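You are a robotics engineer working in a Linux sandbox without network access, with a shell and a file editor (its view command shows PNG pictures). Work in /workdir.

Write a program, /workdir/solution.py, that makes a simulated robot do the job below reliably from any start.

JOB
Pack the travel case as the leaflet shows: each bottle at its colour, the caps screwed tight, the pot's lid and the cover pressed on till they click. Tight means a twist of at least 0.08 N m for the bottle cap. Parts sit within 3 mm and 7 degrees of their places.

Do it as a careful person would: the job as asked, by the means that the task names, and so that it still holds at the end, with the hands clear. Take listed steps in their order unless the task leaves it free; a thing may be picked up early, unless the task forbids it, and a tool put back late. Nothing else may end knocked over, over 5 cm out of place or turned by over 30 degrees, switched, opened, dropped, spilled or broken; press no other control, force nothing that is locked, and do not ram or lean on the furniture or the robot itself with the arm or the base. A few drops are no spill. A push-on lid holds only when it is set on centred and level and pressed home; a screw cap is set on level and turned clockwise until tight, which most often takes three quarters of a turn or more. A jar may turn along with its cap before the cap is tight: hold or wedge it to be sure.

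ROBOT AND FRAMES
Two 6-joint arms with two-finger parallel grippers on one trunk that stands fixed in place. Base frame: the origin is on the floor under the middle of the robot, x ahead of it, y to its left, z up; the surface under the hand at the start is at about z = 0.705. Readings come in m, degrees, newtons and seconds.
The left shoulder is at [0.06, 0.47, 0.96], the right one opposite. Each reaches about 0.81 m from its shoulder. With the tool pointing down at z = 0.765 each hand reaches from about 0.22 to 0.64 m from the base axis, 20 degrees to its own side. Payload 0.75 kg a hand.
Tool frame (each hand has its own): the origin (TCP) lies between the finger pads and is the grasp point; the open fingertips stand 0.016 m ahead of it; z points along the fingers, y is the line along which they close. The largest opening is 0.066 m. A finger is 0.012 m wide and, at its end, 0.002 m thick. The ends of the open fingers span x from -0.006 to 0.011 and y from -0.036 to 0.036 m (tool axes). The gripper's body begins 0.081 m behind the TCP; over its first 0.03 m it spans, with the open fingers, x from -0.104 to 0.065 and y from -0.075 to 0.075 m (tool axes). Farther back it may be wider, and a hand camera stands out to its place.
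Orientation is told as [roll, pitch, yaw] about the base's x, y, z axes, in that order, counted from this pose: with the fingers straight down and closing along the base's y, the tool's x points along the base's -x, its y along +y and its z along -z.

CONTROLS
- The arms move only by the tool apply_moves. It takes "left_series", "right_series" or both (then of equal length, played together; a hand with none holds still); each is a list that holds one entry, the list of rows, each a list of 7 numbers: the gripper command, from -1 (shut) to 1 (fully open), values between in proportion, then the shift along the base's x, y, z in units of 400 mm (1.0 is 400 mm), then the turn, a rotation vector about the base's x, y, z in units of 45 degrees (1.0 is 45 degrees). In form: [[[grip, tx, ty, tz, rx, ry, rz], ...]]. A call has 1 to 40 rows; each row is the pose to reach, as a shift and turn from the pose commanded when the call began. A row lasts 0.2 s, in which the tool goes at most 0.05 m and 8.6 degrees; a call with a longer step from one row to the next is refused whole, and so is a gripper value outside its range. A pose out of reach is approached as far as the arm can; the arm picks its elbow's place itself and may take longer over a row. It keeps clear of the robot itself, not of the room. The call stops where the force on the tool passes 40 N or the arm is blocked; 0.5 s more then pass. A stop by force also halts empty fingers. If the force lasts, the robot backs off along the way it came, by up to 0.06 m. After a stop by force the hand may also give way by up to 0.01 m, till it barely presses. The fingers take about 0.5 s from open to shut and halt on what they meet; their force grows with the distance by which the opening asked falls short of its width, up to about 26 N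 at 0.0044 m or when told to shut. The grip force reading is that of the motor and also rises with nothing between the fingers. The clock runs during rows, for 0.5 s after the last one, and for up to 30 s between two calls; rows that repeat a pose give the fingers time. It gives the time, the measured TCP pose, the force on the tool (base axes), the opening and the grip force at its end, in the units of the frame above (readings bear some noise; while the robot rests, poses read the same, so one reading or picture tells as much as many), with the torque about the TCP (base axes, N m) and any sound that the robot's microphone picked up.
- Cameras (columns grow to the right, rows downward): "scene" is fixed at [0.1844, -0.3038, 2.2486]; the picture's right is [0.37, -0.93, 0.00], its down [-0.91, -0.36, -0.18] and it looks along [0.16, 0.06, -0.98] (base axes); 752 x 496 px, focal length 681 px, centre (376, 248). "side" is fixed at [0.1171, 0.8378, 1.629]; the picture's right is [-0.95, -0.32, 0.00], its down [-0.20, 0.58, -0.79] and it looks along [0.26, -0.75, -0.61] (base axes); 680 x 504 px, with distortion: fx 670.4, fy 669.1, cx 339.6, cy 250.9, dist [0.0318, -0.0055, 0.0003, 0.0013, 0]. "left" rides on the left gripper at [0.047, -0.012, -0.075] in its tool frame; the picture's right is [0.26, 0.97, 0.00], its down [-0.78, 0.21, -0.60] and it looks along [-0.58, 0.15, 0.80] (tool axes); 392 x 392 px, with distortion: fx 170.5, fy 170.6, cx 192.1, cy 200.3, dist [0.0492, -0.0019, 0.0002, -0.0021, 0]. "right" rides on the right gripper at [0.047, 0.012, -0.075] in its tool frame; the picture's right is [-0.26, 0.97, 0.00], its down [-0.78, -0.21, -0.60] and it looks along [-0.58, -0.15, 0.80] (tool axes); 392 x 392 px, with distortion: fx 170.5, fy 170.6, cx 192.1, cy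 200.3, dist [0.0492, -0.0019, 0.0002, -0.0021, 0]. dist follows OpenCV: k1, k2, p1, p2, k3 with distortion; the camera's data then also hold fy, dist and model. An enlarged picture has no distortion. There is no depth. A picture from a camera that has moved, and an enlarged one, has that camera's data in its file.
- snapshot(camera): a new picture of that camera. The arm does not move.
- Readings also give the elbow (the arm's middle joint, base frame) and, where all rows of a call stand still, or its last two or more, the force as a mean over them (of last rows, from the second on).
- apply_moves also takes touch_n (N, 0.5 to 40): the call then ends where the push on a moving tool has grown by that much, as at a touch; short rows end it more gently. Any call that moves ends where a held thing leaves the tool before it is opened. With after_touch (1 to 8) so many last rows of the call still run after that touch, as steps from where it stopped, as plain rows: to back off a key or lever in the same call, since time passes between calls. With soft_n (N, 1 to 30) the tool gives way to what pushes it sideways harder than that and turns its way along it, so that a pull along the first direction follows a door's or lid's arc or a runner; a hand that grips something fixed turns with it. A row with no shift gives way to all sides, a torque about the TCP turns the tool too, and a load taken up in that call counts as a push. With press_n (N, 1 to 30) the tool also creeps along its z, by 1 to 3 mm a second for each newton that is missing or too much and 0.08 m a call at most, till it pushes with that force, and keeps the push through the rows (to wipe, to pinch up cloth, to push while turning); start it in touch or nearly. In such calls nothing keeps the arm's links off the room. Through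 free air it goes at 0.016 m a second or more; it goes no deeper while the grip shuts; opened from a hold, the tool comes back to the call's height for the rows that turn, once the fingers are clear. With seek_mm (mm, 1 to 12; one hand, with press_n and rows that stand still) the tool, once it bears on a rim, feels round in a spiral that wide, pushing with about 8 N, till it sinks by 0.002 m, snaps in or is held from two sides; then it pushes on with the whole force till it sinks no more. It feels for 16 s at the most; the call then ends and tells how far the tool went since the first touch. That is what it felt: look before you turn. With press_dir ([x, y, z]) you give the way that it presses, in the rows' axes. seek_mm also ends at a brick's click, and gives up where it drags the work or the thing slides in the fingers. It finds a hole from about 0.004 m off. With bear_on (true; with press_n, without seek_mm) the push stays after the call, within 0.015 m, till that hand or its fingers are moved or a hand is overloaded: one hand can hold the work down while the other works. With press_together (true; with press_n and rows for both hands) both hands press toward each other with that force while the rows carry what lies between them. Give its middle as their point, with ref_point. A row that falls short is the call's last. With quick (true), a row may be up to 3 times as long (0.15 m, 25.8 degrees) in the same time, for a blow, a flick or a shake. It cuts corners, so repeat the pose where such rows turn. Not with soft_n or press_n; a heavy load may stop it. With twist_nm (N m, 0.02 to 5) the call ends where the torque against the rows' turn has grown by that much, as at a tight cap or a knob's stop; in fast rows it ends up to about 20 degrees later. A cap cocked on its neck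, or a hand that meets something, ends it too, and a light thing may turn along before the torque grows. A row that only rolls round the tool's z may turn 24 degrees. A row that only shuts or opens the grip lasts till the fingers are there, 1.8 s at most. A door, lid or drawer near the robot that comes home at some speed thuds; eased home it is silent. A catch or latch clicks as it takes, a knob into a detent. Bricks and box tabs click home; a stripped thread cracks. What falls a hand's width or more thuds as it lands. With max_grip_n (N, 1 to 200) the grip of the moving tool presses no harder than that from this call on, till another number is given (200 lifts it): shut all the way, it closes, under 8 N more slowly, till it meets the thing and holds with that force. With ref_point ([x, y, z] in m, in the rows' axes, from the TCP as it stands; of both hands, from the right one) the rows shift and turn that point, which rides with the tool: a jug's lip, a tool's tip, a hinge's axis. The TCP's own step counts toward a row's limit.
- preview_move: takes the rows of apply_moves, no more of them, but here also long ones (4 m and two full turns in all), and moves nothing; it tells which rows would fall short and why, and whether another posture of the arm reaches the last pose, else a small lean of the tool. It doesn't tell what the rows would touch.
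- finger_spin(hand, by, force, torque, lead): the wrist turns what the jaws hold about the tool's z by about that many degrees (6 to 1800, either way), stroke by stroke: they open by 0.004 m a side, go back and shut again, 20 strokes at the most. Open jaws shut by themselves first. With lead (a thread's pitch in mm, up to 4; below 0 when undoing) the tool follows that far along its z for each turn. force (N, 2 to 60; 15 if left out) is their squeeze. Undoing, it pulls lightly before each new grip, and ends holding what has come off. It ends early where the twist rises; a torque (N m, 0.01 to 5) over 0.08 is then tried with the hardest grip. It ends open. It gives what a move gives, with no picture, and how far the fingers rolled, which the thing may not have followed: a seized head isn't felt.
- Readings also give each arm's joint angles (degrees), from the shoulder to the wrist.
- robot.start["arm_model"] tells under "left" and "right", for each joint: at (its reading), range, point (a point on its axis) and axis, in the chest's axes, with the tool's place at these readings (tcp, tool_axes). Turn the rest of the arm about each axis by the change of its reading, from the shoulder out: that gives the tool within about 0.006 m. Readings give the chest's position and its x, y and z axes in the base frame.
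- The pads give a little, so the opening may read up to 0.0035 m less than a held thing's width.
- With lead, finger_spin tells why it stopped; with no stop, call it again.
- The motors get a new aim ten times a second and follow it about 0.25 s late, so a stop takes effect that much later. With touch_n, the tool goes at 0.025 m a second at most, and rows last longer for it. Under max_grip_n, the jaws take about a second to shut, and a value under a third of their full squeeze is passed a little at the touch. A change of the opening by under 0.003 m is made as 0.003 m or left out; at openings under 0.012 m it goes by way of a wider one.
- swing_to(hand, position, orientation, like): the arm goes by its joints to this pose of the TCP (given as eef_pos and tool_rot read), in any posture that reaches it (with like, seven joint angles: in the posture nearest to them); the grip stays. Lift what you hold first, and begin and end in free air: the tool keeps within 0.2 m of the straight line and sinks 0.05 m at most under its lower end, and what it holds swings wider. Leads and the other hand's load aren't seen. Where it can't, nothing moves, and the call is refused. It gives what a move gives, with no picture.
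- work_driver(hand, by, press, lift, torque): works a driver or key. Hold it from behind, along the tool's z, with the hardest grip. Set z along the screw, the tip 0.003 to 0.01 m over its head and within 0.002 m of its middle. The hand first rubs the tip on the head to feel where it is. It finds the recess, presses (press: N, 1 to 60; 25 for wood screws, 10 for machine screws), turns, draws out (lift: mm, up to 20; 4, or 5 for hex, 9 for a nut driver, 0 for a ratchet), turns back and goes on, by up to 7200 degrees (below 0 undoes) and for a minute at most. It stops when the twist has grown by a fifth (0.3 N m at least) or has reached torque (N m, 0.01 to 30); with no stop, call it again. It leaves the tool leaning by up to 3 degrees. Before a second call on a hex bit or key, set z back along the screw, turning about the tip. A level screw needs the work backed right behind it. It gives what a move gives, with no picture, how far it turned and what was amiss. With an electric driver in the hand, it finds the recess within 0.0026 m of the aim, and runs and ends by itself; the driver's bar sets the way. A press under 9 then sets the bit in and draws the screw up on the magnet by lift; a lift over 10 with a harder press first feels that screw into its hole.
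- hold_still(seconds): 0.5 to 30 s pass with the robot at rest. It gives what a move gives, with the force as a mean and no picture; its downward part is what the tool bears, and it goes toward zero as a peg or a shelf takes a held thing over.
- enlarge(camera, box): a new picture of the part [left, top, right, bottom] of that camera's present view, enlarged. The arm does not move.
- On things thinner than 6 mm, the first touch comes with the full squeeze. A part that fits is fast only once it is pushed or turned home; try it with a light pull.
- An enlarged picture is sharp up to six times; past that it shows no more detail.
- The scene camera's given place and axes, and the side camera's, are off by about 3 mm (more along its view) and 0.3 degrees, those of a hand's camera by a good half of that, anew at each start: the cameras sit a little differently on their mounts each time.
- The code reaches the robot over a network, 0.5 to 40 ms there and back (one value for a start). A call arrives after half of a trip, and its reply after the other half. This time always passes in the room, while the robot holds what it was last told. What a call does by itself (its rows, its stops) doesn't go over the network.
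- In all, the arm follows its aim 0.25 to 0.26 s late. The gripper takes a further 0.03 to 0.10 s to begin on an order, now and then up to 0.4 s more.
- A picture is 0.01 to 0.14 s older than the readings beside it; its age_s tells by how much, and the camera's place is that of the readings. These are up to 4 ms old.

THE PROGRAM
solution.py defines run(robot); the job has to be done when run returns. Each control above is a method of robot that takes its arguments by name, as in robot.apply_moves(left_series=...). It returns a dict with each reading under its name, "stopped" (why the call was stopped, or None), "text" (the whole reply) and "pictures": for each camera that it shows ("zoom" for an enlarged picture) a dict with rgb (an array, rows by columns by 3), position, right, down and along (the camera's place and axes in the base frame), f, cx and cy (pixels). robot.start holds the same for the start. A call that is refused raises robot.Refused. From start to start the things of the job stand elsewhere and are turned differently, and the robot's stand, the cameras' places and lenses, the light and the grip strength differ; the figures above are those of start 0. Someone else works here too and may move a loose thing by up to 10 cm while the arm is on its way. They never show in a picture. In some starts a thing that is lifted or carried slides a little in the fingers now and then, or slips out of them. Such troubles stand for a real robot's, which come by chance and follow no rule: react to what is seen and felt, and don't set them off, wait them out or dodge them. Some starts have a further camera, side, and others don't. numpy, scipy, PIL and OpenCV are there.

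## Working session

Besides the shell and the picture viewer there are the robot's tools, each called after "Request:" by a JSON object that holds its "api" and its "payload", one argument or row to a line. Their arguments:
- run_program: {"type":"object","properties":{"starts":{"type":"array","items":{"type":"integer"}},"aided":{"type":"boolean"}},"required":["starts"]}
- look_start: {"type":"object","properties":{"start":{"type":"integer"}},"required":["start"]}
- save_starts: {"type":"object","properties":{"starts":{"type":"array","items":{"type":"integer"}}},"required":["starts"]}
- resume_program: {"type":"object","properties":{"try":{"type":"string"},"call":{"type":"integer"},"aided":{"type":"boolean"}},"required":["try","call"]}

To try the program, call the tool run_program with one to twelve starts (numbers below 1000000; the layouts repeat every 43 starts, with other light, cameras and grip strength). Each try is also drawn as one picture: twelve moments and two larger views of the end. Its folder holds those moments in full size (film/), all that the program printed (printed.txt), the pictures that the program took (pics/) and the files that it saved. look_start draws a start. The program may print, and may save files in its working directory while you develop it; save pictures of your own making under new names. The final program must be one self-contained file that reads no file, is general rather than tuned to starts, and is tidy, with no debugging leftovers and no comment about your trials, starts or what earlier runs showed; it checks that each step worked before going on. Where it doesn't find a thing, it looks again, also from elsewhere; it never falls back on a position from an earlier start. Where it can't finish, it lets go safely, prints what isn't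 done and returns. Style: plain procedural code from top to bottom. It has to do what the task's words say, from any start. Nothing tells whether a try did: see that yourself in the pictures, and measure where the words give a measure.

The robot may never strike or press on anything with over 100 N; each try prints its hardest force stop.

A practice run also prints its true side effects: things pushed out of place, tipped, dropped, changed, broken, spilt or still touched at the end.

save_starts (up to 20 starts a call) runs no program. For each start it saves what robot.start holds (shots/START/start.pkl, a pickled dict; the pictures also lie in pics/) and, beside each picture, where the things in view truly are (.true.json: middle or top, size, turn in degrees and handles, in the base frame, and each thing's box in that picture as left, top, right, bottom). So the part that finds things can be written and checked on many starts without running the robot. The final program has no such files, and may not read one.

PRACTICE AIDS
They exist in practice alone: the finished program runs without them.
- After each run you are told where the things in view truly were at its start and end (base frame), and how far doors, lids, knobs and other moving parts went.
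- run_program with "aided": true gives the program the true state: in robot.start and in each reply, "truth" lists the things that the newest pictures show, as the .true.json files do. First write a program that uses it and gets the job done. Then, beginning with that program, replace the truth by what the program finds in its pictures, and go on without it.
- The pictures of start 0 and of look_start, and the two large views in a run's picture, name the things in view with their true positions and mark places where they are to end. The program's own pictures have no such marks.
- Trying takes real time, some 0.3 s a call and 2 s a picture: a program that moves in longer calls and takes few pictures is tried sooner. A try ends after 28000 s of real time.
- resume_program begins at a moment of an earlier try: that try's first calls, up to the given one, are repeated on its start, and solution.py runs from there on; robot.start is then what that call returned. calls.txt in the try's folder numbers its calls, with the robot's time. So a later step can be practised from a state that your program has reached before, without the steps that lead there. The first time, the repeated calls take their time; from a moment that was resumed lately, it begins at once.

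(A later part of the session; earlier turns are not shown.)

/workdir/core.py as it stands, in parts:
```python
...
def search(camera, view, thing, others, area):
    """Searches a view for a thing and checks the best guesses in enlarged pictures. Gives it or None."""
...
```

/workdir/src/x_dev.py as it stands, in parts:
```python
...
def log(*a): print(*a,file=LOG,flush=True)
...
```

Request:
{"api": "run_program", "payload": {
  "starts": [5,0,19,6,27,20],
  "aided": true
}}

```text
start 5: the program ran to its end; ended at 1291 s after 1033 calls; force stops 0; side effects: none; picture: runs/024_start5/film.png
truly, at the start (base frame, m): travel case middle [0.409, 0.054, 0.726], turned -92.0 degrees; pink travel bottle middle [0.472, 0.282, 0.75], turned -65.0 degrees; yellow travel bottle middle [0.509, 0.203, 0.75], turned 26.0 degrees; green travel bottle middle [0.364, 0.224, 0.75], turned 73.0 degrees; travel cream pot middle [0.268, 0.024, 0.729], turned -130.0 degrees; guest soap middle [0.346, -0.175, 0.739], turned -120.0 degrees; bottle cap middle [0.273, 0.078, 0.72], turned 1.0 degrees; bottle cap middle [0.298, 0.202, 0.72], turned 61.0 degrees; bottle cap middle [0.273, 0.26, 0.72], turned 27.0 degrees; pot lid middle [0.267, -0.145, 0.717], turned 42.0 degrees; clear case cover middle [0.517, -0.085, 0.759], turned -92.0 degrees; travel kit board middle [0.404, 0.055, 0.708], turned -92.0 degrees; travel case leaflet middle [0.392, -0.458, 0.838], turned -110.0 degrees
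truly, at the end (base frame, m): travel case middle [0.408, 0.058, 0.726], turned -93.0 degrees; pink travel bottle middle [0.412, 0.137, 0.756], turned 70.0 degrees; yellow travel bottle middle [0.41, 0.099, 0.756], turned 100.0 degrees; green travel bottle middle [0.409, 0.061, 0.756], turned 145.0 degrees; travel cream pot middle [0.407, 0.019, 0.747], turned -58.0 degrees; guest soap middle [0.405, -0.023, 0.749], turned -93.0 degrees; bottle cap middle [0.409, 0.061, 0.792], turned -36.0 degrees; bottle cap middle [0.412, 0.137, 0.792], turned 66.0 degrees; bottle cap middle [0.41, 0.099, 0.792], turned -20.0 degrees; pot lid middle [0.407, 0.019, 0.764], turned -35.0 degrees; clear case cover middle [0.408, 0.058, 0.777], turned -92.0 degrees; travel case leaflet middle [0.392, -0.458, 0.838], turned -110.0 degrees
Setback: the case is not where it was
Setback: the case is not where it was
Setback: the case is not where it was
Setback: the case is not where it was
Setback: the case is not where it was
Setback: the case is not where it was
Setback: the case is not where it was
Setback: the case is not where it was
The case is packed.

start 0: the program ran to its end; ended at 1105 s after 871 calls; force stops 0; side effects: none; picture: runs/024_start0/film.png
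truly, at the start (base frame, m): travel case middle [0.476, -0.11, 0.726], turned -89.0 degrees; pink travel bottle middle [0.582, 0.14, 0.75], turned 28.0 degrees; yellow travel bottle middle [0.563, 0.016, 0.75], turned 125.0 degrees; green travel bottle middle [0.457, 0.083, 0.75], turned -79.0 degrees; travel cream pot middle [0.341, -0.267, 0.729], turned 75.0 degrees; guest soap middle [0.491, -0.366, 0.739], turned -51.0 degrees; bottle cap middle [0.395, -0.095, 0.72], turned -28.0 degrees; bottle cap middle [0.325, 0.05, 0.72], turned -52.0 degrees; bottle cap middle [0.319, 0.117, 0.72], turned -178.0 degrees; pot lid middle [0.399, -0.344, 0.717], turned 69.0 degrees; clear case cover middle [0.612, -0.145, 0.739], turned 103.0 degrees; travel kit board middle [0.471, -0.11, 0.708], turned -89.0 degrees; travel case leaflet middle [0.462, -0.652, 0.838], turned -107.0 degrees; cotton wipe middle [0.74, -0.333, 0.707], its own corners [[0.699, -0.383, 0.706], [0.764, -0.39, 0.708], [0.78, -0.283, 0.706], [0.715, -0.276, 0.707]], 100% lying open
truly, at the end (base frame, m): travel case middle [0.385, -0.221, 0.726], turned -65.0 degrees; pink travel bottle middle [0.351, -0.15, 0.756], turned -101.0 degrees; yellow travel bottle middle [0.367, -0.185, 0.756], turned 5.0 degrees; green travel bottle middle [0.383, -0.219, 0.756], turned -174.0 degrees; travel cream pot middle [0.401, -0.257, 0.747], turned 145.0 degrees; guest soap middle [0.419, -0.294, 0.749], turned 115.0 degrees; bottle cap middle [0.383, -0.219, 0.792], turned -64.0 degrees; bottle cap middle [0.351, -0.15, 0.792], turned 155.0 degrees; bottle cap middle [0.367, -0.185, 0.792], turned -28.0 degrees; pot lid middle [0.401, -0.257, 0.764], turned 5.0 degrees; clear case cover middle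 [0.385, -0.221, 0.777], turned 115.0 degrees; travel case leaflet middle [0.462, -0.652, 0.838], turned -107.0 degrees
The case is packed.

start 19: the program ran to its end; ended at 1339 s after 1050 calls; force stops 0; side effects: none; picture: runs/024_start19/film.png
truly, at the start (base frame, m): travel case middle [0.461, -0.076, 0.726], turned -93.0 degrees; pink travel bottle middle [0.584, 0.205, 0.744], turned 175.0 degrees; yellow travel bottle middle [0.506, 0.077, 0.75], turned -115.0 degrees; green travel bottle middle [0.484, 0.178, 0.75], turned -100.0 degrees; travel cream pot middle [0.358, -0.107, 0.729], turned 128.0 degrees; guest soap middle [0.382, -0.317, 0.739], turned 28.0 degrees; bottle cap middle [0.39, 0.053, 0.72], turned 115.0 degrees; bottle cap middle [0.301, 0.103, 0.718], turned 14.0 degrees; bottle cap middle [0.425, 0.195, 0.718], turned -49.0 degrees; pot lid middle [0.381, -0.247, 0.717], turned -25.0 degrees; clear case cover middle [0.551, -0.221, 0.739], turned 80.0 degrees; travel kit board middle [0.456, -0.076, 0.708], turned -93.0 degrees
truly, at the end (base frame, m): travel case middle [0.424, -0.123, 0.726], turned -71.0 degrees; pink travel bottle middle [0.398, -0.048, 0.756], turned 155.0 degrees; yellow travel bottle middle [0.41, -0.085, 0.756], turned 71.0 degrees; green travel bottle middle [0.423, -0.121, 0.756], turned 166.0 degrees; travel cream pot middle [0.437, -0.16, 0.747], turned 28.0 degrees; guest soap middle [0.45, -0.198, 0.749], turned -71.0 degrees; bottle cap middle [0.41, -0.085, 0.792], turned 129.0 degrees; bottle cap middle [0.423, -0.121, 0.792], turned 93.0 degrees; bottle cap middle [0.398, -0.048, 0.792], turned 11.0 degrees; pot lid middle [0.437, -0.16, 0.764], turned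 55.0 degrees; clear case cover middle [0.424, -0.123, 0.777], turned 109.0 degrees; travel case leaflet middle [0.462, -0.598, 0.838], turned -109.0 degrees
Setback: no way was found to the next thing
Setback: the green cap lies otherwise than planned
Setback: the green cap lies otherwise than planned
Setback: the case is not where it was
The case is packed.

start 6: the program ran to its end; ended at 4527 s after 5279 calls; force stops 0; side effects: none; picture: runs/024_start6/film.png
truly, at the start (base frame, m): travel case middle [0.359, -0.186, 0.726], turned -90.0 degrees; pink travel bottle middle [0.41, 0.07, 0.75], turned -30.0 degrees; yellow travel bottle middle [0.455, -0.029, 0.75], turned -158.0 degrees; green travel bottle middle [0.386, 0.007, 0.75], turned 145.0 degrees; travel cream pot middle [0.261, -0.281, 0.729], turned -111.0 degrees; guest soap middle [0.248, -0.126, 0.739], turned 61.0 degrees; bottle cap middle [0.282, -0.057, 0.72], turned 150.0 degrees; bottle cap middle [0.213, -0.011, 0.72], turned 37.0 degrees; bottle cap middle [0.278, 0.068, 0.72], turned 98.0 degrees; pot lid middle [0.202, -0.413, 0.717], turned 124.0 degrees; clear case cover middle [0.489, -0.226, 0.739], turned 85.0 degrees; travel case leaflet middle [0.362, -0.691, 0.838], turned -108.0 degrees; travel kit board middle [0.354, -0.186, 0.708], turned -90.0 degrees; cotton wipe middle [0.64, -0.383, 0.707], its own corners [[0.599, -0.433, 0.706], [0.664, -0.439, 0.708], [0.681, -0.332, 0.706], [0.615, -0.326, 0.707]], 100% lying open; cotton wipe middle [0.676, -0.503, 0.726], its own corners [[0.681, -0.545, 0.724], [0.713, -0.488, 0.724], [0.714, -0.485, 0.726], [0.682, -0.543, 0.727]], 57% lying open; cotton wipe middle [0.672, -0.501, 0.721],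 its own corners [[0.667, -0.459, 0.721], [0.635, -0.516, 0.72], [0.635, -0.519, 0.722], [0.666, -0.461, 0.724]], 57% lying open
truly, at the end (base frame, m): travel case middle [0.359, -0.174, 0.726], turned -93.0 degrees; pink travel bottle middle [0.363, -0.095, 0.756], turned 106.0 degrees; yellow travel bottle middle [0.36, -0.134, 0.756], turned -21.0 degrees; green travel bottle middle [0.359, -0.171, 0.756], turned -137.0 degrees; travel cream pot middle [0.261, -0.28, 0.729], turned -111.0 degrees; guest soap middle [0.248, -0.126, 0.739], turned 60.0 degrees; bottle cap middle [0.327, -0.036, 0.72], turned 34.0 degrees; bottle cap middle [0.36, -0.134, 0.792], turned -177.0 degrees; bottle cap middle [0.361, -0.215, 0.738], turned 112.0 degrees; pot lid middle [0.201, -0.412, 0.717], turned 124.0 degrees; clear case cover middle [0.49, -0.225, 0.739], turned 84.0 degrees; travel case leaflet middle [0.362, -0.691, 0.838], turned -108.0 degrees
Setback: the pink cap lies otherwise than planned
Setback: the cap is not in the fingers as it should be
Setback: the cap is not in the fingers as it should be
Setback: the pink cap does not go into its place
Setback: the pink cap does not go into its place
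Setback: the pink cap is not where it was
Setback: the pink cap lies otherwise than planned
Setback: the pink cap does not go into its place
Setback: the pink cap does not go into its place
Setback: the pink cap does not go into its place
Setback: the pink cap does not go into its place
Setback: the pink cap does not go into its place
Setback: the pink cap does not go into its place
Setback: the pink cap does not go into its place
Setback: the pink cap does not go into its place
Setback: the pink cap does not go into its place
Not done: pink cap, green cap, pot, lid, soap, cover

start 27: the program ran to its end; ended at 986 s after 810 calls; force stops 0; side effects: none; picture: runs/024_start27/film.png
truly, at the start (base frame, m): travel case middle [0.408, -0.034, 0.726], turned -89.0 degrees; pink travel bottle middle [0.548, 0.153, 0.75], turned 31.0 degrees; yellow travel bottle middle [0.48, 0.046, 0.75], turned 144.0 degrees; green travel bottle middle [0.441, 0.277, 0.721], turned -2.0 degrees; travel cream pot middle [0.335, -0.11, 0.729], turned 157.0 degrees; guest soap middle [0.338, -0.283, 0.739], turned 88.0 degrees; bottle cap middle [0.251, -0.002, 0.72], turned -6.0 degrees; bottle cap middle [0.286, 0.108, 0.72], turned -32.0 degrees; bottle cap middle [0.292, 0.195, 0.72], turned -121.0 degrees; pot lid middle [0.263, -0.214, 0.717], turned 65.0 degrees; clear case cover middle [0.543, -0.125, 0.739], turned -86.0 degrees; travel kit board middle [0.403, -0.034, 0.708], turned -89.0 degrees; travel case leaflet middle [0.407, -0.548, 0.838], turned -107.0 degrees
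truly, at the end (base frame, m): travel case middle [0.378, 0.06, 0.726], turned -89.0 degrees; pink travel bottle middle [0.377, 0.139, 0.756], turned -169.0 degrees; yellow travel bottle middle [0.377, 0.101, 0.756], turned -61.0 degrees; green travel bottle middle [0.378, 0.063, 0.756], turned 19.0 degrees; travel cream pot middle [0.378, 0.021, 0.747], turned 156.0 degrees; guest soap middle [0.379, -0.02, 0.749], turned 91.0 degrees; bottle cap middle [0.377, 0.139, 0.792], turned -90.0 degrees; bottle cap middle [0.378, 0.063, 0.792], turned -95.0 degrees; bottle cap middle [0.377, 0.101, 0.792], turned -72.0 degrees; pot lid middle [0.378, 0.021, 0.764], turned -99.0 degrees; clear case cover middle [0.378, 0.06, 0.777], turned 90.0 degrees; travel case leaflet middle [0.407, -0.548, 0.838], turned -107.0 degrees
Setback: the fingers met something on their way to the case
Setback: the case is not where it was
The case is packed.

start 20: the program ran to its end; ended at 4292 s after 5026 calls; force stops 0; side effects: none; picture: runs/024_start20/film.png
truly, at the start (base frame, m): travel case middle [0.401, -0.12, 0.726], turned 161.0 degrees; pink travel bottle middle [0.571, 0.172, 0.75], turned 125.0 degrees; yellow travel bottle middle [0.526, 0.1, 0.75], turned -135.0 degrees; green travel bottle middle [0.497, 0.251, 0.721], turned 3.0 degrees; travel cream pot middle [0.306, -0.222, 0.729], turned -171.0 degrees; guest soap middle [0.418, -0.002, 0.739], turned 32.0 degrees; bottle cap middle [0.336, 0.016, 0.72], turned -97.0 degrees; bottle cap middle [0.329, 0.11, 0.72], turned 37.0 degrees; bottle cap middle [0.36, 0.203, 0.717], turned 67.0 degrees; pot lid middle [0.301, -0.277, 0.717], turned 180.0 degrees; clear case cover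 middle [0.553, -0.257, 0.739], turned 169.0 degrees; travel case leaflet middle [0.438, -0.592, 0.838], turned -107.0 degrees; travel kit board middle [0.453, -0.069, 0.708], turned -91.0 degrees; cotton wipe middle [0.74, -0.283, 0.707], its own corners [[0.699, -0.333, 0.706], [0.764, -0.34, 0.708], [0.78, -0.233, 0.706], [0.715, -0.226, 0.707]], 100% lying open; cotton wipe middle [0.776, -0.403, 0.726], its own corners [[0.78, -0.446, 0.724], [0.813, -0.388, 0.724], [0.814, -0.385, 0.726], [0.782, -0.443, 0.727]], 57% lying open; cotton wipe middle [0.772, -0.401, 0.721], its own corners [[0.767, -0.359, 0.721], [0.735, -0.417, 0.72], [0.734, -0.419, 0.722], [0.766, -0.361, 0.724]], 57% lying open
truly, at the end (base frame, m): travel case middle [0.418, -0.114, 0.726], turned 162.0 degrees; pink travel bottle middle [0.493, -0.138, 0.756], turned -159.0 degrees; yellow travel bottle middle [0.458, -0.126, 0.756], turned -7.0 degrees; green travel bottle middle [0.421, -0.114, 0.756], turned 172.0 degrees; travel cream pot middle [0.307, -0.221, 0.729], turned -171.0 degrees; guest soap middle [0.418, -0.001, 0.739], turned 32.0 degrees; bottle cap middle [0.493, -0.138, 0.792], turned -121.0 degrees; bottle cap middle [0.436, -0.205, 0.72], turned -91.0 degrees; bottle cap middle [0.362, 0.202, 0.717], turned 73.0 degrees; pot lid middle [0.301, -0.276, 0.717], turned 180.0 degrees; clear case cover middle [0.559, -0.26, 0.739], turned 170.0 degrees; travel case leaflet middle [0.438, -0.592, 0.838], turned -107.0 degrees
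Setback: the case is not where it was
Setback: the case is not where it was
Setback: the case is not where it was
Setback: the case is not where it was
Setback: the case is not where it was
Setback: the case is not where it was
Setback: the cap is not in the fingers as it should be
Setback: the cap is not in the fingers as it should be
Setback: the yellow cap does not go into its place
Setback: the yellow cap does not go into its place
Setback: the yellow cap does not go into its place
Setback: the yellow cap does not go into its place
Setback: the yellow cap does not go into its place
Setback: the yellow cap does not go into its place
Setback: the yellow cap does not go into its place
Setback: the yellow cap does not go into its place
Setback: the yellow cap does not go into its place
Setback: the yellow cap does not go into its place
Not done: yellow cap, green cap, pot, lid, soap, cover
```

```bash
cd /workdir; cat > lg.sh <<'E'
#!/bin/bash
# lg.sh RUN_startS [pattern]: compact log
P=${2:-"held|look|SLID|search|HEIGHT|MOVE|STROKE|TROUBLE|SURVEY|survey|put back|^left|^right"}
python3 - "$1" "$P" <<'F'
import sys,re
L=open('/workdir/runs/%s/log.txt'%sys.argv[1]).read().split('\n')
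for i,l in enumerate(L):
    if re.search(sys.argv[2],l):
        n=next((m.strip() for m in L[i+1:i+3] if re.fullmatch(r'\s+\[\d+\]',m)),'') if re.match('held|look|SLID|SURVEY',l) else ''
        print(re.sub(r' +',' ',l).replace('[ ','[').replace(' ]',']').replace('np.float64','')[:130],n)
F
E
chmod +x lg.sh; for s in 5 0 19 27; do ./lg.sh 024_start$s "STROKE|^left|^right"; done
```

```text
left [-0.4 0.1 0. 2.2 -1.4 1.9] [-2.7 -1.7 -0.] [46.1 -11.4 -76.3] 
right [0.5 0.2 0.1 -1.9 -0.4 1.9] [2.3 3.1 -0.] [47.1 11.6 -76.4] 
STROKE 0 5 h3.0 tw -0.007 [1 0 0 3 10 1 -2 0 0 -1 -3 2] 
STROKE 1 5 h0.6 tw 0.020 [8 -1 0 -2 -1 -1 4 1 4 2 3 -3 5] 
STROKE 2 13 h-1.3 tw 0.117 [5 -2 5 5 -2 7 11 6 9 11 9 15 20] 
STROKE 3 17 h-1.1 tw 0.152 [10 15 16 15 16 20 16 16 18 16 11 15 15] 
STROKE 0 5 h2.4 tw 0.042 [2 6 6 6 4 5 3 9 7 2 4 0] 
STROKE 1 5 h0.3 tw 0.023 [8 1 6 1 1 -1 1 -1 4 2 3 3 3] 
STROKE 2 13 h-1.2 tw 0.132 [6 1 3 2 3 10 14 10 15 13 14 13 14] 
STROKE 0 5 h2.7 tw 0.040 [3 7 4 -1 1 4 6 2 5 2 5 4] 
STROKE 1 5 h0.2 tw 0.018 [2 4 -4 2 1 2 3 2 4 -1 1 2 3] 
STROKE 2 13 h-1.1 tw 0.143 [2 6 10 5 6 12 14 11 14 12 21 13 15] 
left [0. 0.5 -0.5 -0. -2.7 2.1] [-9.4 -5. -0.1] [47.4 -14.4 -78.5] 
right [0.1 -0. -0.3 0.1 1.3 2.2] [5.6 -7.2 0.2] [46.4 11.6 -74.8] 
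STROKE 0 5 h3.1 tw 0.048 [4 3 4 2 3 3 7 3 5 2 8 4] 
STROKE 1 5 h0.3 tw 0.023 [7 7 2 5 2 3 3 2 2 1 3 1 5] 
STROKE 2 13 h-0.8 tw 0.107 [-3 -1 4 -3 -2 10 8 9 11 11 8 13 12] 
STROKE 3 17 h-1.6 tw 0.153 [13 15 17 13 9 19 15 14 15 13 17 15 18] 
STROKE 0 5 h3.4 tw 0.043 [6 3 2 1 3 -1 7 9 3 2 6] 
STROKE 1 5 h1.1 tw 0.025 [2 -1 8 3 0 0 2 1 2 0 -2 8 6] 
STROKE 2 13 h-0.8 tw 0.140 [7 2 -1 5 6 10 12 11 15 10 16 14 18] 
STROKE 0 5 h3.9 tw 0.033 [7 4 4 5 10 7 5 6 1 1 0] 
STROKE 1 5 h1.5 tw 0.025 [6 2 4 -1 -1 1 6 3 -1 3 8 2 0] 
STROKE 2 13 h-0.4 tw 0.140 [8 0 3 5 2 9 12 14 16 17 10 16 11] 
left [-0.3 -0.1 0.2 2. -1.1 1.3] [-2.5 -0.2 -0.1] [45.7 -11.1 -71.4] 
right [0.2 -0.4 0.7 0.5 1.2 -3.2] [12.7 0.1 -0.1] [46. 13.7 -74.4] 
STROKE 0 5 h3.6 tw 0.048 [1 7 3 5 2 5 10 8 6 4 1 0] 
STROKE 1 5 h1.4 tw 0.038 [3 6 0 3 3 3 4 3 5 6 2 2 5] 
STROKE 2 13 h-0.5 tw 0.088 [6 4 1 6 -3 9 5 9 12 6 8 9 9] 
STROKE 3 17 h-0.8 tw 0.115 [15 9 10 14 12 11 5 7 10 14 10 12 16] 
STROKE 4 21 h-0.4 tw 0.173 [8 17 14 11 19 15 15 16 19 17 24 14 14] 
STROKE 0 5 h3.3 tw 0.015 [8 3 1 6 -3 2 2 2 3 0 0] 
STROKE 1 5 h0.6 tw 0.033 [3 6 -2 0 1 5 1 4 4 7 1 4 0] 
STROKE 2 13 h-0.7 tw 0.098 [-2 -2 -1 3 1 2 7 12 8 8 10 6 15] 
STROKE 3 17 h-1.3 tw 0.133 [12 12 18 10 7 12 20 12 14 15 14 13 12] 
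STROKE 0 5 h3.7 tw 0.040 [-1 -1 2 5 6 4 2 0 6 8 4] 
STROKE 1 5 h1.5 tw 0.020 [5 6 6 2 2 4 5 1 0 -3 7 6 1] 
STROKE 2 13 h-0.2 tw 0.088 [0 4 4 4 0 0 12 13 9 4 7 7 13] 
STROKE 3 17 h-1.0 tw 0.138 [20 17 18 18 7 15 19 13 15 19 12 13 11] 
left [1.3 -0.2 -0.3 -4.1 0.4 -2.] [-5.2 -1. 0.1] [46.6 -12.7 -74.1] 
right [-0.6 -0.1 -0.2 1.7 -0.9 -1.9] [-7.6 -6.1 0.5] [46.3 11.1 -75.7] 
STROKE 0 5 h4.5 tw 0.053 [6 5 11 -1 1 0 5 7 3 10 6 1] 
STROKE 1 5 h1.7 tw 0.017 [4 10 2 0 3 5 3 1 4 4 -1 1 1] 
STROKE 2 13 h0.0 tw 0.130 [0 10 11 13 11 9 10 17 19 16 8 6 12] 
STROKE 0 5 h3.7 tw 0.062 [11 11 9 11 8 12 15 2 9 5 7 -1] 
STROKE 1 5 h1.5 tw 0.033 [-1 3 2 3 11 6 9 1 7 6 -1 2 5] 
STROKE 2 13 h0.1 tw 0.168 [8 3 2 11 10 19 19 22 17 12 17 16 17] 
STROKE 0 5 h3.9 tw 0.040 [4 4 4 14 9 3 1 4 4 4 6 5] 
STROKE 1 5 h0.8 tw 0.042 [8 1 4 5 4 4 2 8 8 1 3 -2 7] 
STROKE 2 13 h-0.7 tw 0.153 [5 5 2 5 5 13 18 16 15 15 20 12 14] 
```

```bash
cd /workdir && ./lg.sh 024_start6 | awk '/MOVE pink cap/{f=1} f' | head -60; echo; ./lg.sh 024_start20 | awk '/MOVE yellow cap/{f=1} f' | head -40
```

```text
MOVE pink cap left False 0.025 t265 
look pink cap [1.1 1.1 -3.2] [-8.1 -9.7 -2.4] 0.90 [23]
TROUBLE the pink cap lies otherwise than planned 
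SURVEY [] [24]
MOVE yellow cap left False 0.025 t286 
look yellow cap [1.2 0.9 -0.] [-0. 0. 0.] 1.00 [25]
held cap [-0.2 -0. -0.1] [-0. 0. -0.] 0.98 [26]
held cap [-0.2 0. -0.2] [0.1 0.1 0.1] 0.97 [27]
SURVEY [] [28]
MOVE yellow cap right True 0.025 t324 
look yellow cap [-2.7 -1.2 -0.2] [-0. -0. -0.] 1.00 [29]
held cap [-0.5 -0. -0.5] [0.3 0. 0.] 1.00 [30]
held cap [0. -0. 0.] [0.2 -0. -0.] 1.00 [31]
look case [-0.8 0.4 0.1] [-0. 0. -0.4] 0.77 [32]
look yellow bottle [0.2 0.7 -0.3] [-0. 0. 0.] 0.76 [33]
held cap [0. 0. -0.] [-0.1 0. -0.] 1.00 [34]
HEIGHT yellow cap [0. 0. 0.] 5.7 [-0. 0.7] 
held cap [0.2 0. -0.3] [-0.1 0.2 -0.] 1.00 [35]
STROKE 0 5 h3.5 tw 0.053 [3 12 0 7 5 7 7 6 2 5 3 9] 
held cap [0.8 -0. -1.] [0.3 0.8 0.] 0.98 [36]
held cap [-0.2 -0. -0.3] [-0.1 -0. 0.] 1.00 [37]
STROKE 1 5 h0.7 tw 0.023 [3 6 5 3 -3 -1 2 7 1 2 1 1 2] 
held cap [-0.7 -0. -0.1] [-0.2 -0.4 0.] 1.00 [38]
held cap [-0.3 -0. -1.7] [0.4 0.4 0.] 1.00 [39]
STROKE 2 13 h-0.6 tw 0.070 [8 -1 2 -4 -2 6 10 9 7 4 9 5 8] 
held cap [0.5 -0. -0.3] [-0.1 0.3 0.] 1.00 [40]
held cap [-1.4 -0.1 -0.6] [1.4 -0.6 0.] 0.40 [41]
SLID [1.3 -0. -8.] [0.1 -0.5 -0.] 1.00 [41]
STROKE 3 17 h-0.6 tw 0.105 [-2 23 18 14 12 6 11 14 16 9 7 10 7] 
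held cap [-0.4 -0. 0.1] [-0.3 -0.4 0.] 1.00 [42]
held cap [-1.5 -0.1 -0.7] [1.2 -0.5 0.] 0.44 [43]
SLID [0.5 -0. -6.5] [0.2 0.2 0.] 1.00 [43]
STROKE 4 21 h-0.4 tw 0.100 [0 15 13 15 17 10 14 11 12 8 11 13 5] 
held cap [-0.1 -0. -0.1] [0.8 -0. 0.] 1.00 [44]
held cap [-1.6 -0.1 -0.9] [1.5 -0.4 -0.] 0.47 [45]
SLID [0.4 0. -6.8] [-0.3 0.3 -0.] 1.00 [45]
STROKE 5 21 h-0.4 tw 0.150 [7 14 10 9 9 15 10 19 16 14 13 16 12] 
look yellow cap [-0.7 0.6 -0.1] [0. 0. 0.] 0.17 [46]
 survey case 0.30 [0.1 -6.3 0.1] 
SURVEY ['case'] [47]
MOVE green cap left False 0.025 t575 
look green cap [-0.7 1. -0.1] [-0. -0. 0.] 1.00 [48]
held cap [-0.2 0.1 -1.8] [-0.9 0.5 -0.] 0.96 [49]
held cap [0.1 0. -0.4] [-0. 0.1 -0.] 0.96 [50]
 survey case 0.51 [0.3 1. -0.] 
SURVEY ['case'] [51]
MOVE green cap right True 0.025 t612 
look green cap [-1.2 -0.4 -0.4] [-0. -0. -0.] 1.00 [52]
held cap [-0.8 -0.1 -0.7] [0.5 -0.2 -0.] 1.00 [53]
held cap [0.1 -0. 0.] [0.1 -0.1 -0.] 1.00 [54]
look case [0.7 -0.8 -0.1] [0. -0. -0.2] 0.74 [55]
look green bottle [0.4 -0. 0.1] [0. -0. -0.] 0.29 [56]
held cap [-0.2 -0. -0.] [-0.1 -0.1 -0.] 1.00 [57]
HEIGHT green cap [0. 0. 0.] 12.8 [-1.2 0.8] 
held cap [-0.1 -0. 0.] [0.2 -0. -0.] 0.98 [58]
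look case [-0.1 -0.7 0.1] [0. -0. 0.1] 0.70 [59]
look green bottle [0.9 0.2 -0.] [-0. 0. 0.] 0.28 [60]
held cap [-0. 0. 0.] [-0.1 -0.1 -0.] 1.00 [61]
HEIGHT green cap [0. 0. 0.] 12.4 [-1. 0.7] 
held cap [-0.3 -0. 0.1] [0.1 -0.4 0.] 1.00 [62]

MOVE yellow cap left False 0.025 t748 
look yellow cap [-3.4 0.4 -0.1] [-0. -0. -0.] 1.00 [71]
held cap [-0.7 0. -1.8] [-0.1 0.1 -0.] 0.91 [72]
held cap [0. 0.1 -0.5] [-0.2 -0. -0.] 0.96 [73]
 survey case 0.51 [-2.1 -2.8 -0.2] 
SURVEY ['case'] [74]
MOVE yellow cap right True 0.025 t788 
look yellow cap [-0.7 1.1 -0.7] [0. 0. 0.] 0.98 [75]
held cap [-0.3 -0.1 -1.8] [0.6 0.4 -0.] 0.94 [76]
held cap [0.3 -0.1 -0.7] [-0.1 0.1 0.] 1.00 [77]
look case [-7.1 4.1 0.3] [-0. 0. -1.3] 0.18 [78]
TROUBLE the case is not where it was 
held cap [0.2 -0. -0.2] [-0.8 -0.4 -0.] 0.84 [79]
 survey case 0.51 [-2.3 -2.7 -0.2] 
SURVEY ['case'] [80]
MOVE yellow cap right True 0.025 t835 
look yellow cap [-1.2 0.1 -0.5] [0. -0. -0.] 1.00 [81]
held cap [-0.7 -0.1 -0.6] [0.2 -0.4 -0.] 1.00 [82]
held cap [0. -0. -0.] [-0.1 -0.2 0.] 1.00 [83]
look case [-7.4 2.7 0.4] [-0. 0. -0.1] 0.21 [84]
TROUBLE the case is not where it was 
held cap [0. -0. -0.] [-0.1 -0.1 -0.] 1.00 [85]
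 survey case 0.52 [-1.9 -2.8 -0.1] 
SURVEY ['case'] [86]
MOVE yellow cap right True 0.025 t887 
look yellow cap [-0.9 0.8 -0.6] [0. 0. -0.] 1.00 [87]
held cap [0.1 -0.1 -1.5] [1.5 0.5 -0.] 1.00 [88]
held cap [0.1 -0. -0.2] [0.3 0.1 -0.] 0.96 [89]
look case [-7.3 1.9 0.5] [-0. 0. -0.5] 0.23 [90]
TROUBLE the case is not where it was 
held cap [0. 0. -0.] [0.1 0.2 -0.] 0.98 [91]
 survey case 0.53 [-2.1 -2.7 -0.2] 
SURVEY ['case'] [92]
MOVE yellow cap right True 0.025 t930 
look yellow cap [-0.4 2.6 -0.6] [0. 0. 0.] 1.00 [93]
held cap [1. -0.1 -0.8] [0.9 0.6 -0.] 0.94 [94]
held cap [0.2 -0. -0.3] [0.3 0.1 -0.] 0.98 [95]
look case [-6.9 2.7 0.4] [-0. 0. -0.4] 0.19 [96]
TROUBLE the case is not where it was 
held cap [0. 0. -0.] [-0. 0.1 0.] 0.98 [97]Traceback (most recent call last):
  File "<stdin>", line 6, in <module>
BrokenPipeError: [Errno 32] Broken pipe
Traceback (most recent call last):
  File "<stdin>", line 6, in <module>
BrokenPipeError: [Errno 32] Broken pipe
```

```bash
cd /workdir; ls; wc -l src/*.py; cat build.sh; cat lg.sh; ls runs | tail -20
```

```text
__pycache__
bak
build.sh
conv.py
core.py
dev.py
dv.py
ed.py
fitshape.py
lg.sh
mock.py
mont2.py
old
ov.py
pics
raw.py
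runs
shots
solution.py
src
start0
tab2.py
tcov.py
tcov2.py
tleaf.py
tmp
tplan.py
ts.sh
tsee.py
tsurvey.py
ttw.py
  207 src/a_arm.py
  109 src/b_shapes.py
  233 src/c_vision.py
  111 src/e_route.py
   87 src/f_calib.py
  249 src/g_find.py
  202 src/h_plan.py
  300 src/i_handle.py
  108 src/w_main.py
   50 src/x_dev.py
   15 src/x_mosaic.py
 1671 total
#!/bin/bash
# usage: build.sh [extra parts]  -> solution.py
cd /workdir; cat $(ls src/[a-w]_*.py) $(for f in "$@"; do echo src/$f.py; done) > solution.py; python3 -m py_compile solution.py
cat $(ls src/[a-w]_*.py) > core.py
#!/bin/bash
# lg.sh RUN_startS [pattern]: compact log
P=${2:-"held|look|SLID|search|HEIGHT|MOVE|STROKE|TROUBLE|SURVEY|survey|put back|^left|^right"}
python3 - "$1" "$P" <<'F'
import sys,re
L=open('/workdir/runs/%s/log.txt'%sys.argv[1]).read().split('\n')
for i,l in enumerate(L):
    if re.search(sys.argv[2],l):
        n=next((m.strip() for m in L[i+1:i+3] if re.fullmatch(r'\s+\[\d+\]',m)),'') if re.match('held|look|SLID|SURVEY',l) else ''
        print(re.sub(r' +',' ',l).replace('[ ','[').replace(' ]',']').replace('np.float64','')[:130],n)
F
021_start49
021_start54
021_start62
021_start63
021_start67
021_start69
021_start71
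022_start1
022_start14
022_start18
022_start5
023_start1
023_start27
023_start5
024_start0
024_start19
024_start20
024_start27
024_start5
024_start6
```

```bash
cd /workdir; cat src/a_arm.py src/b_shapes.py
```

```text
"""Packs the travel case: bottles, caps, pot, lid, soap and cover, in the leaflet's order."""
from types import SimpleNamespace as Record

import cv2
import numpy as np
from scipy.spatial import ConvexHull
from scipy.spatial.transform import Rotation

# ---------------------------------------------------------------- arm model

UP = np.array([0.0, 0.0, 1.0])
DOWN = np.diag([-1.0, 1.0, -1.0])
FLANGE = np.array([[0, 0, 1.0], [0, 1, 0], [-1, 0, 0]])
UPPER, UPPER_BEND = np.hypot(0.05955, 0.3), np.arctan2(0.05955, 0.3)
FORE, HAND = 0.3, 0.1997
LOW = np.radians([-170, -100, 24, -170, 12, -170])
HIGH = np.radians([170, 68, 170, 170, 122, 170])
SLACK = np.radians([0.11, 1.1, 0.33, 0.03, 0.1, 0.14])    # how far friction lets a joint trail
STIFFNESS = np.array([43.0, 265, 227, 11, 37, 11])          # N m per radian
FULL_OPEN = 0.066
PINCH = np.array([0.0, 0.0, 0.011])    # where the fingers hold a thing, in the tool's frame

world = Record(robot=None, reading=None, heard="", arms={}, things={})


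class Trouble(Exception):
    """A step did not work out."""


def turn(vector):
    return Rotation.from_rotvec(vector).as_matrix()


def about(axis, angle):
    c, s = np.cos(angle), np.sin(angle)
    i, j = (axis + 1) % 3, (axis + 2) % 3
    R = np.eye(3)
    R[i, i], R[i, j], R[j, i], R[j, j] = c, -s, s, c
    return R


def turn_between(R0, R1):
    return Rotation.from_matrix(R1 @ R0.T).as_rotvec()


def norm(vector):
    return np.linalg.norm(vector, axis=-1)


def chain(arm, q):
    """Tool position, tool axes, Jacobian and joint places of the ideal arm."""
    A = about(2, q[0])
    B = A @ about(1, q[1] + q[2] - np.pi / 2)
    C = B @ about(0, q[3])
    D = C @ about(1, q[4])
    R = D @ about(0, q[5]) @ FLANGE
    elbow = arm.shoulder + A @ about(1, q[1] + UPPER_BEND)[:, 2] * UPPER
    wrist = elbow + FORE * B[:, 0]
    p = wrist + HAND * R[:, 2]
    axes = np.array([UP, A[:, 1], A[:, 1], B[:, 0], C[:, 1], D[:, 0]])
    places = np.array([arm.shoulder, arm.shoulder, elbow, wrist, wrist, wrist])
    return p, R, np.hstack([np.cross(axes, p - places), axes]).T, places


def tool(arm, q=None):
    """The true pose of the tool at these joint readings (default: the present ones)."""
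    p, R = chain(arm, (arm.q if q is None else q) + arm.error[:6])[:2]
    return p + arm.error[6:], R


def solve(arm, p, R):
    """The joint readings that give these true tool poses; nan where one is out of reach."""
    x, y, z = np.moveaxis(p - arm.error[6:] - HAND * R[..., 2] - arm.shoulder, -1, 0)
    bend = np.arccos(np.clip((x * x + y * y + z * z - UPPER ** 2 - FORE ** 2) / (2 * UPPER * FORE), -1, 1))
    lean = np.arctan2(np.hypot(x, y), z) - np.arctan2(FORE * np.sin(bend), UPPER + FORE * np.cos(bend))
    waist = np.arctan2(y, x)
    c, s = np.cos(waist)[..., None], np.sin(waist)[..., None]
    outward, sideways = c * R[..., 0, :] + s * R[..., 1, :], c * R[..., 1, :] - s * R[..., 0, :]
    c, s = np.cos(lean + bend)[..., None], np.sin(lean + bend)[..., None]
    along, below = s * outward + c * R[..., 2, :], c * outward - s * R[..., 2, :]
    q = np.stack([waist, lean - UPPER_BEND, bend + UPPER_BEND, np.arctan2(sideways[..., 2], below[..., 2]),
                  np.arccos(np.clip(along[..., 2], -1, 1)), np.arctan2(along[..., 1], -along[..., 0])], -1)
    q -= arm.error[:6]
    return np.where(((q > LOW) & (q < HIGH)).all(-1, keepdims=True), q, np.nan)


def joints(arm, p, R):
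    q = solve(arm, p, R)
    return None if np.isnan(q[0]) else q


def line(arm, start, end, gap=0.01):
    """Joint readings along the straight way between two tool poses, or None."""
    spin = turn_between(start[1], end[1])
    count = int(max(norm(end[0] - start[0]) / gap, norm(spin) / 0.1)) + 1
    way = [joints(arm, start[0] + (end[0] - start[0]) * s, turn(spin * s) @ start[1])
           for s in np.arange(count + 1) / count]
    if any(q is None for q in way) or abs(np.diff(way, axis=0)).max() > 0.6:
        return None
    return way[1:]


# ---------------------------------------------------------------- moving

def take_reading(reading):
    """Keeps a reply; the coarse joint angles are sharpened with the finer tool position."""
    world.reading = reading
    world.heard += str(reading.get("heard") or "")
    for arm in world.arms.values():
        q = np.radians(np.delete(reading[arm.name + "_joint angles"], 2)) * arm.signs
        p, _, J, _ = chain(arm, q)
        J = J[:3]
        arm.q = q + J.T @ np.linalg.solve(J @ J.T + 0.004 * np.eye(3), reading[arm.name + "_eef_pos"] - p)
        arm.width = reading[arm.name + "_width"]
    return reading


def command_for(arm, q):
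    """The joint command under which the arm rests at q: it makes up for sag, friction and push."""
    sag = np.radians([0, -0.8, 0.2, 0, -0.4, 0] + np.sin(q[1] + UPPER_BEND) * np.array([0, -0.85, -0.95, 0, 0.6, 0]))
    return q + sag + SLACK * arm.slack + arm.trim + arm.push


def play(arm, commands, pace=0.04, rest=0, **options):
    """Sends joint commands as rows. False if the robot stopped them."""
    poses = [chain(arm, arm.command)[:2]]
    for q0, q1 in zip([arm.command] + commands, commands):
        p, R = chain(arm, q1)[:2]
        spin = max(norm(turn_between(poses[-1][1], R)), abs(q1 - q0).max())
        count = int(1.15 * max(norm(p - poses[-1][0]) / pace, spin / 0.15)) + 1
        poses += [chain(arm, q0 + (q1 - q0) * (i + 1) / count)[:2] for i in range(count)]
    poses += poses[-1:] * rest
    arm.command = commands[-1]
    grip = 2 * arm.opening / FULL_OPEN - 1
    for first in range(0, len(poses) - 1, 40):
        p0, R0 = poses[first]
        rows = [[grip, *((p - p0) / 0.4), *(np.degrees(turn_between(R0, R)) / 45)]
                for p, R in poses[first + 1:first + 41]]
        series = {arm.name + "_series": [np.array(rows).tolist()]}
        if take_reading(world.robot.apply_moves(**series, **options))["stopped"]:
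            lose_track(arm)
            return False
    return True


def lose_track(arm):
    """After the robot has changed the command by itself, takes it to be where the arm rests."""
    arm.slack, arm.trim, arm.push = np.zeros((3, 6))
    arm.goal, arm.command, arm.tracked = arm.q, command_for(arm, arm.q), False


def regain_track(arm):
    """In free air, sets the command to a known pose close by."""
    if not arm.tracked:
        p, R = chain(arm, arm.command)[:2]
        take_reading(world.robot.swing_to(
            hand=arm.name, position=p.tolist(), like=list(world.reading[arm.name + "_joint angles"]),
            orientation=Rotation.from_matrix(R @ DOWN).as_euler("xyz", degrees=True).tolist()))
        arm.trim, arm.tracked = np.zeros(6), True


def follow(arm, way, **options):
    """Leads the joints through a list of readings, taking up each joint's slack as it turns round."""
    commands = []
    for q in way:
        before = arm.slack
        arm.slack = np.where(abs(q - arm.goal) > 5e-4, np.sign(q - arm.goal), before)
        if not commands and arm.slack[1] != before[1]:
            commands.append(command_for(arm, arm.goal))
        arm.goal = q
        commands.append(command_for(arm, q))
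    return play(arm, commands, **options)


def miss(arm):
    """By how much the tool misses its goal: shift and turn."""
    (p, R), (p1, R1) = tool(arm), tool(arm, arm.goal)
    return np.r_[p1 - p, turn_between(R, R1)]


def settle(arm, across=0.0006, height=0.0015, tilt=0.012, tries=10):
    """Corrects the arm, by the wrist where that will do, till its fingertips or what they hold are at the goal."""
    point = arm.hold[0] if arm.held else PINCH
    weight = 1 / np.array([across, across, height, tilt, tilt, tilt])
    for _ in range(tries):
        error, (_, R, J, _) = miss(arm), chain(arm, arm.q)
        error[:3] += np.cross(error[3:], R @ point)
        J[:3] += np.cross(J[3:].T, R @ point).T
        if norm(error[:2]) < across and abs(error[2]) < height and norm(error[3:]) < tilt:
            return
        J, error = J * weight[:, None], error * weight
        step = np.linalg.solve(J.T @ J + np.diag([150.0, 300, 100, 50, 50, 50]) ** 2, J.T @ error)
        wanted = abs(step) > np.radians([0.05, 0.08, 0.12, 0.1, 0.1, 0.2])
        arm.slack = np.where(wanted, np.sign(step), arm.slack)
        arm.trim = arm.trim + 0.85 * step
        play(arm, [command_for(arm, arm.goal)])


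def set_opening(arm, opening, **options):
    arm.opening = float(np.clip(opening, 0, FULL_OPEN))
    play(arm, [arm.command], rest=3, **options)


def set_push(arm, force, seconds=1.0):
    """Loads the soft joints so that a tool in touch pushes with this force and keeps its tilt."""
    arm.push = chain(arm, arm.q)[2][:3].T @ force / STIFFNESS
    return play(arm, list(np.linspace(arm.command, command_for(arm, arm.goal), int(seconds / 0.2) + 1)[1:]))

# ---------------------------------------------------------------- shapes
# A thing is a pose (origin: middle of its foot) and a few convex pieces.

TABLE_Z, BOARD_Z, CASE_TOP = 0.705, 0.711, 0.030


def ring(radius, z, count=32):
    angle = np.arange(count) * 2 * np.pi / count
    return np.c_[radius * np.cos(angle), radius * np.sin(angle), np.full(count, z)]


def plate(x0, x1, y0, y1, z):
    return np.array([[x0, y0, z], [x1, y0, z], [x1, y1, z], [x0, y1, z]])


def piece(*sections):
    corners = np.unique(np.vstack(sections), axis=0)
    hull = ConvexHull(corners)
    return Record(corners=corners, faces=corners[hull.simplices], planes=np.unique(hull.equations.round(7), axis=0))


def skin(pieces, gap):
    """Points about `gap` apart on the surface of the pieces."""
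    points = []
    for face in np.vstack([part.faces for part in pieces]):
        n = int(norm(face - np.roll(face, 1, 0)).max() / gap * 1.5) + 1
        points += [np.array([i, j, n - i - j]) @ face / n for i in range(n + 1) for j in range(n + 1 - i)]
    corners = np.vstack([part.corners for part in pieces])
    points = np.vstack([corners, points])
    keep = np.unique((points / gap).round(), axis=0, return_index=True)[1]
    return points[np.union1d(keep, np.arange(len(corners)))]


def block(half_x, half_y, z0, z1, bevel=0.0):
    return piece(*(plate(x - half_x, half_x - x, y - half_y, half_y - y, height)
                   for x, y, z in bevel * (1 - np.eye(3)) for height in (z0 + z, z1 - z)))


def drum(*profile):
    return piece(*(ring(radius, z) for radius, z in profile))


SHEET = np.array([[x, y, z] for x in (-0.21, 0.21) for y, z in ((-0.0965, 0), (0.0565, 0.265))])
SHAPES = {
    "board": [block(0.26, 0.16, -0.006, 0)],
    "case": [block(0.104, 0.028, 0, 0.018, 0.0006), block(0.1005, 0.0242, 0.014, CASE_TOP, 0.0006)],
    "bottle": [drum((0.015, 0), (0.016, 0.001), (0.016, 0.0607), (0.0122, 0.066)),
               drum((0.0084, 0.066), (0.0084, 0.0755), (0.0076, 0.078))],
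    "cap": [drum((0.0126, 0), (0.0126, 0.017), (0.0116, 0.018))],
    "pot": [drum((0.017, 0), (0.019, 0.002), (0.019, 0.028)), drum((0.016, 0.028), (0.016, 0.034), (0.0146, 0.036))],
    "lid": [drum((0.019, 0), (0.019, 0.0123), (0.0183, 0.013))],
    "soap": [block(0.011, 0.018, 0, 0.056, 0.0013)],
    "cover": [piece(plate(-0.104, 0.104, -0.028, 0.028, 0), block(0.104, 0.028, 0, 0.0823, 0.002).corners),
              block(0.025, 0.007, 0.082, 0.096, 0.002)],
    "leaflet": [piece(SHEET, plate(-0.21, 0.21, -0.0965, 0.0965, 0))],
    "deck": [block(0.17, 0.62, -0.07, 0)],
}
PLACES = {"pink": -0.079, "yellow": -0.041, "green": -0.003, "orange": 0.039, "purple": 0.080}

# The finger on the +y side with its inner face at y = 0: blade and mount.
FINGER = [piece(plate(-0.0018, 0.008, 0, 0.0019, 0.016), plate(-0.023, 0.0206, 0.0057, 0.0277, -0.045)),
          piece(plate(-0.023, 0.021, 0.005, 0.028, -0.043), plate(-0.026, 0.03, 0.002, 0.04, -0.056),
                plate(-0.026, 0.03, 0.002, 0.04, -0.081))]
# The gripper's rail, the bracket on either side of it and the wrist.
PALM = [piece(*(plate(-0.03, 0.035, -0.075, 0.075, z) for z in (-0.081, -0.108))),
        piece(*(plate(0.03, 0.066, -0.035, 0.035, z) for z in (-0.072, -0.112))),
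        piece(plate(-0.062, -0.06, -0.024, 0.024, -0.112), plate(-0.106, -0.102, -0.024, 0.024, -0.094),
              plate(-0.12, -0.03, -0.027, 0.027, -0.14)),
        block(0.032, 0.036, -0.23, -0.108)]
FINGER_SKIN, PALM_SKIN = np.vstack([skin(FINGER[:1], 0.006), skin(FINGER[1:], 0.015)]), skin(PALM, 0.018)
SKINS = {kind: skin(SHAPES[kind], 0.012) for kind in SHAPES if kind not in ("board", "leaflet", "deck")}


def new_thing(kind, colour, p, R):
    return Record(kind=kind, colour=colour, p=np.array(p, float), R=R, pieces=SHAPES[kind], packed=False)


def moved(thing, p, R):
    return Record(**{**vars(thing), "p": p, "R": R})


def fingers(p, R, width):
    """The two fingers of a tool at this pose, as things."""
    return [Record(kind="finger", colour="dark", p=p + side * R[:, 1] * width / 2, R=R * [1, side, 1], pieces=FINGER)
            for side in (1, -1)]


def placed(thing, points):
    return points @ thing.R.T + thing.p


def distance(thing, points):
    """How far the points lie outside the thing (below zero: inside)."""
    local = (points - thing.p) @ thing.R
    return np.min([(local @ part.planes[:, :3].T + part.planes[:, 3]).max(-1) for part in thing.pieces], axis=0)


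def hides(thing, eye, points, margin):
    """Which points the thing, grown by the margin, hides from the eye."""
    start, rays = (eye - thing.p) @ thing.R, (points - eye) @ thing.R
    hidden = np.zeros(len(points), bool)
    for part in thing.pieces:
        rate = rays @ part.planes[:, :3].T
        crossing = (margin - part.planes[:, 3] - part.planes[:, :3] @ start) / (rate + 1e-12)
        enter = np.where(rate < 0, crossing, 0).max(1)
        hidden |= (enter < np.where(rate >= 0, crossing, 9).min(1)) & (enter < 1)
    return hidden
```

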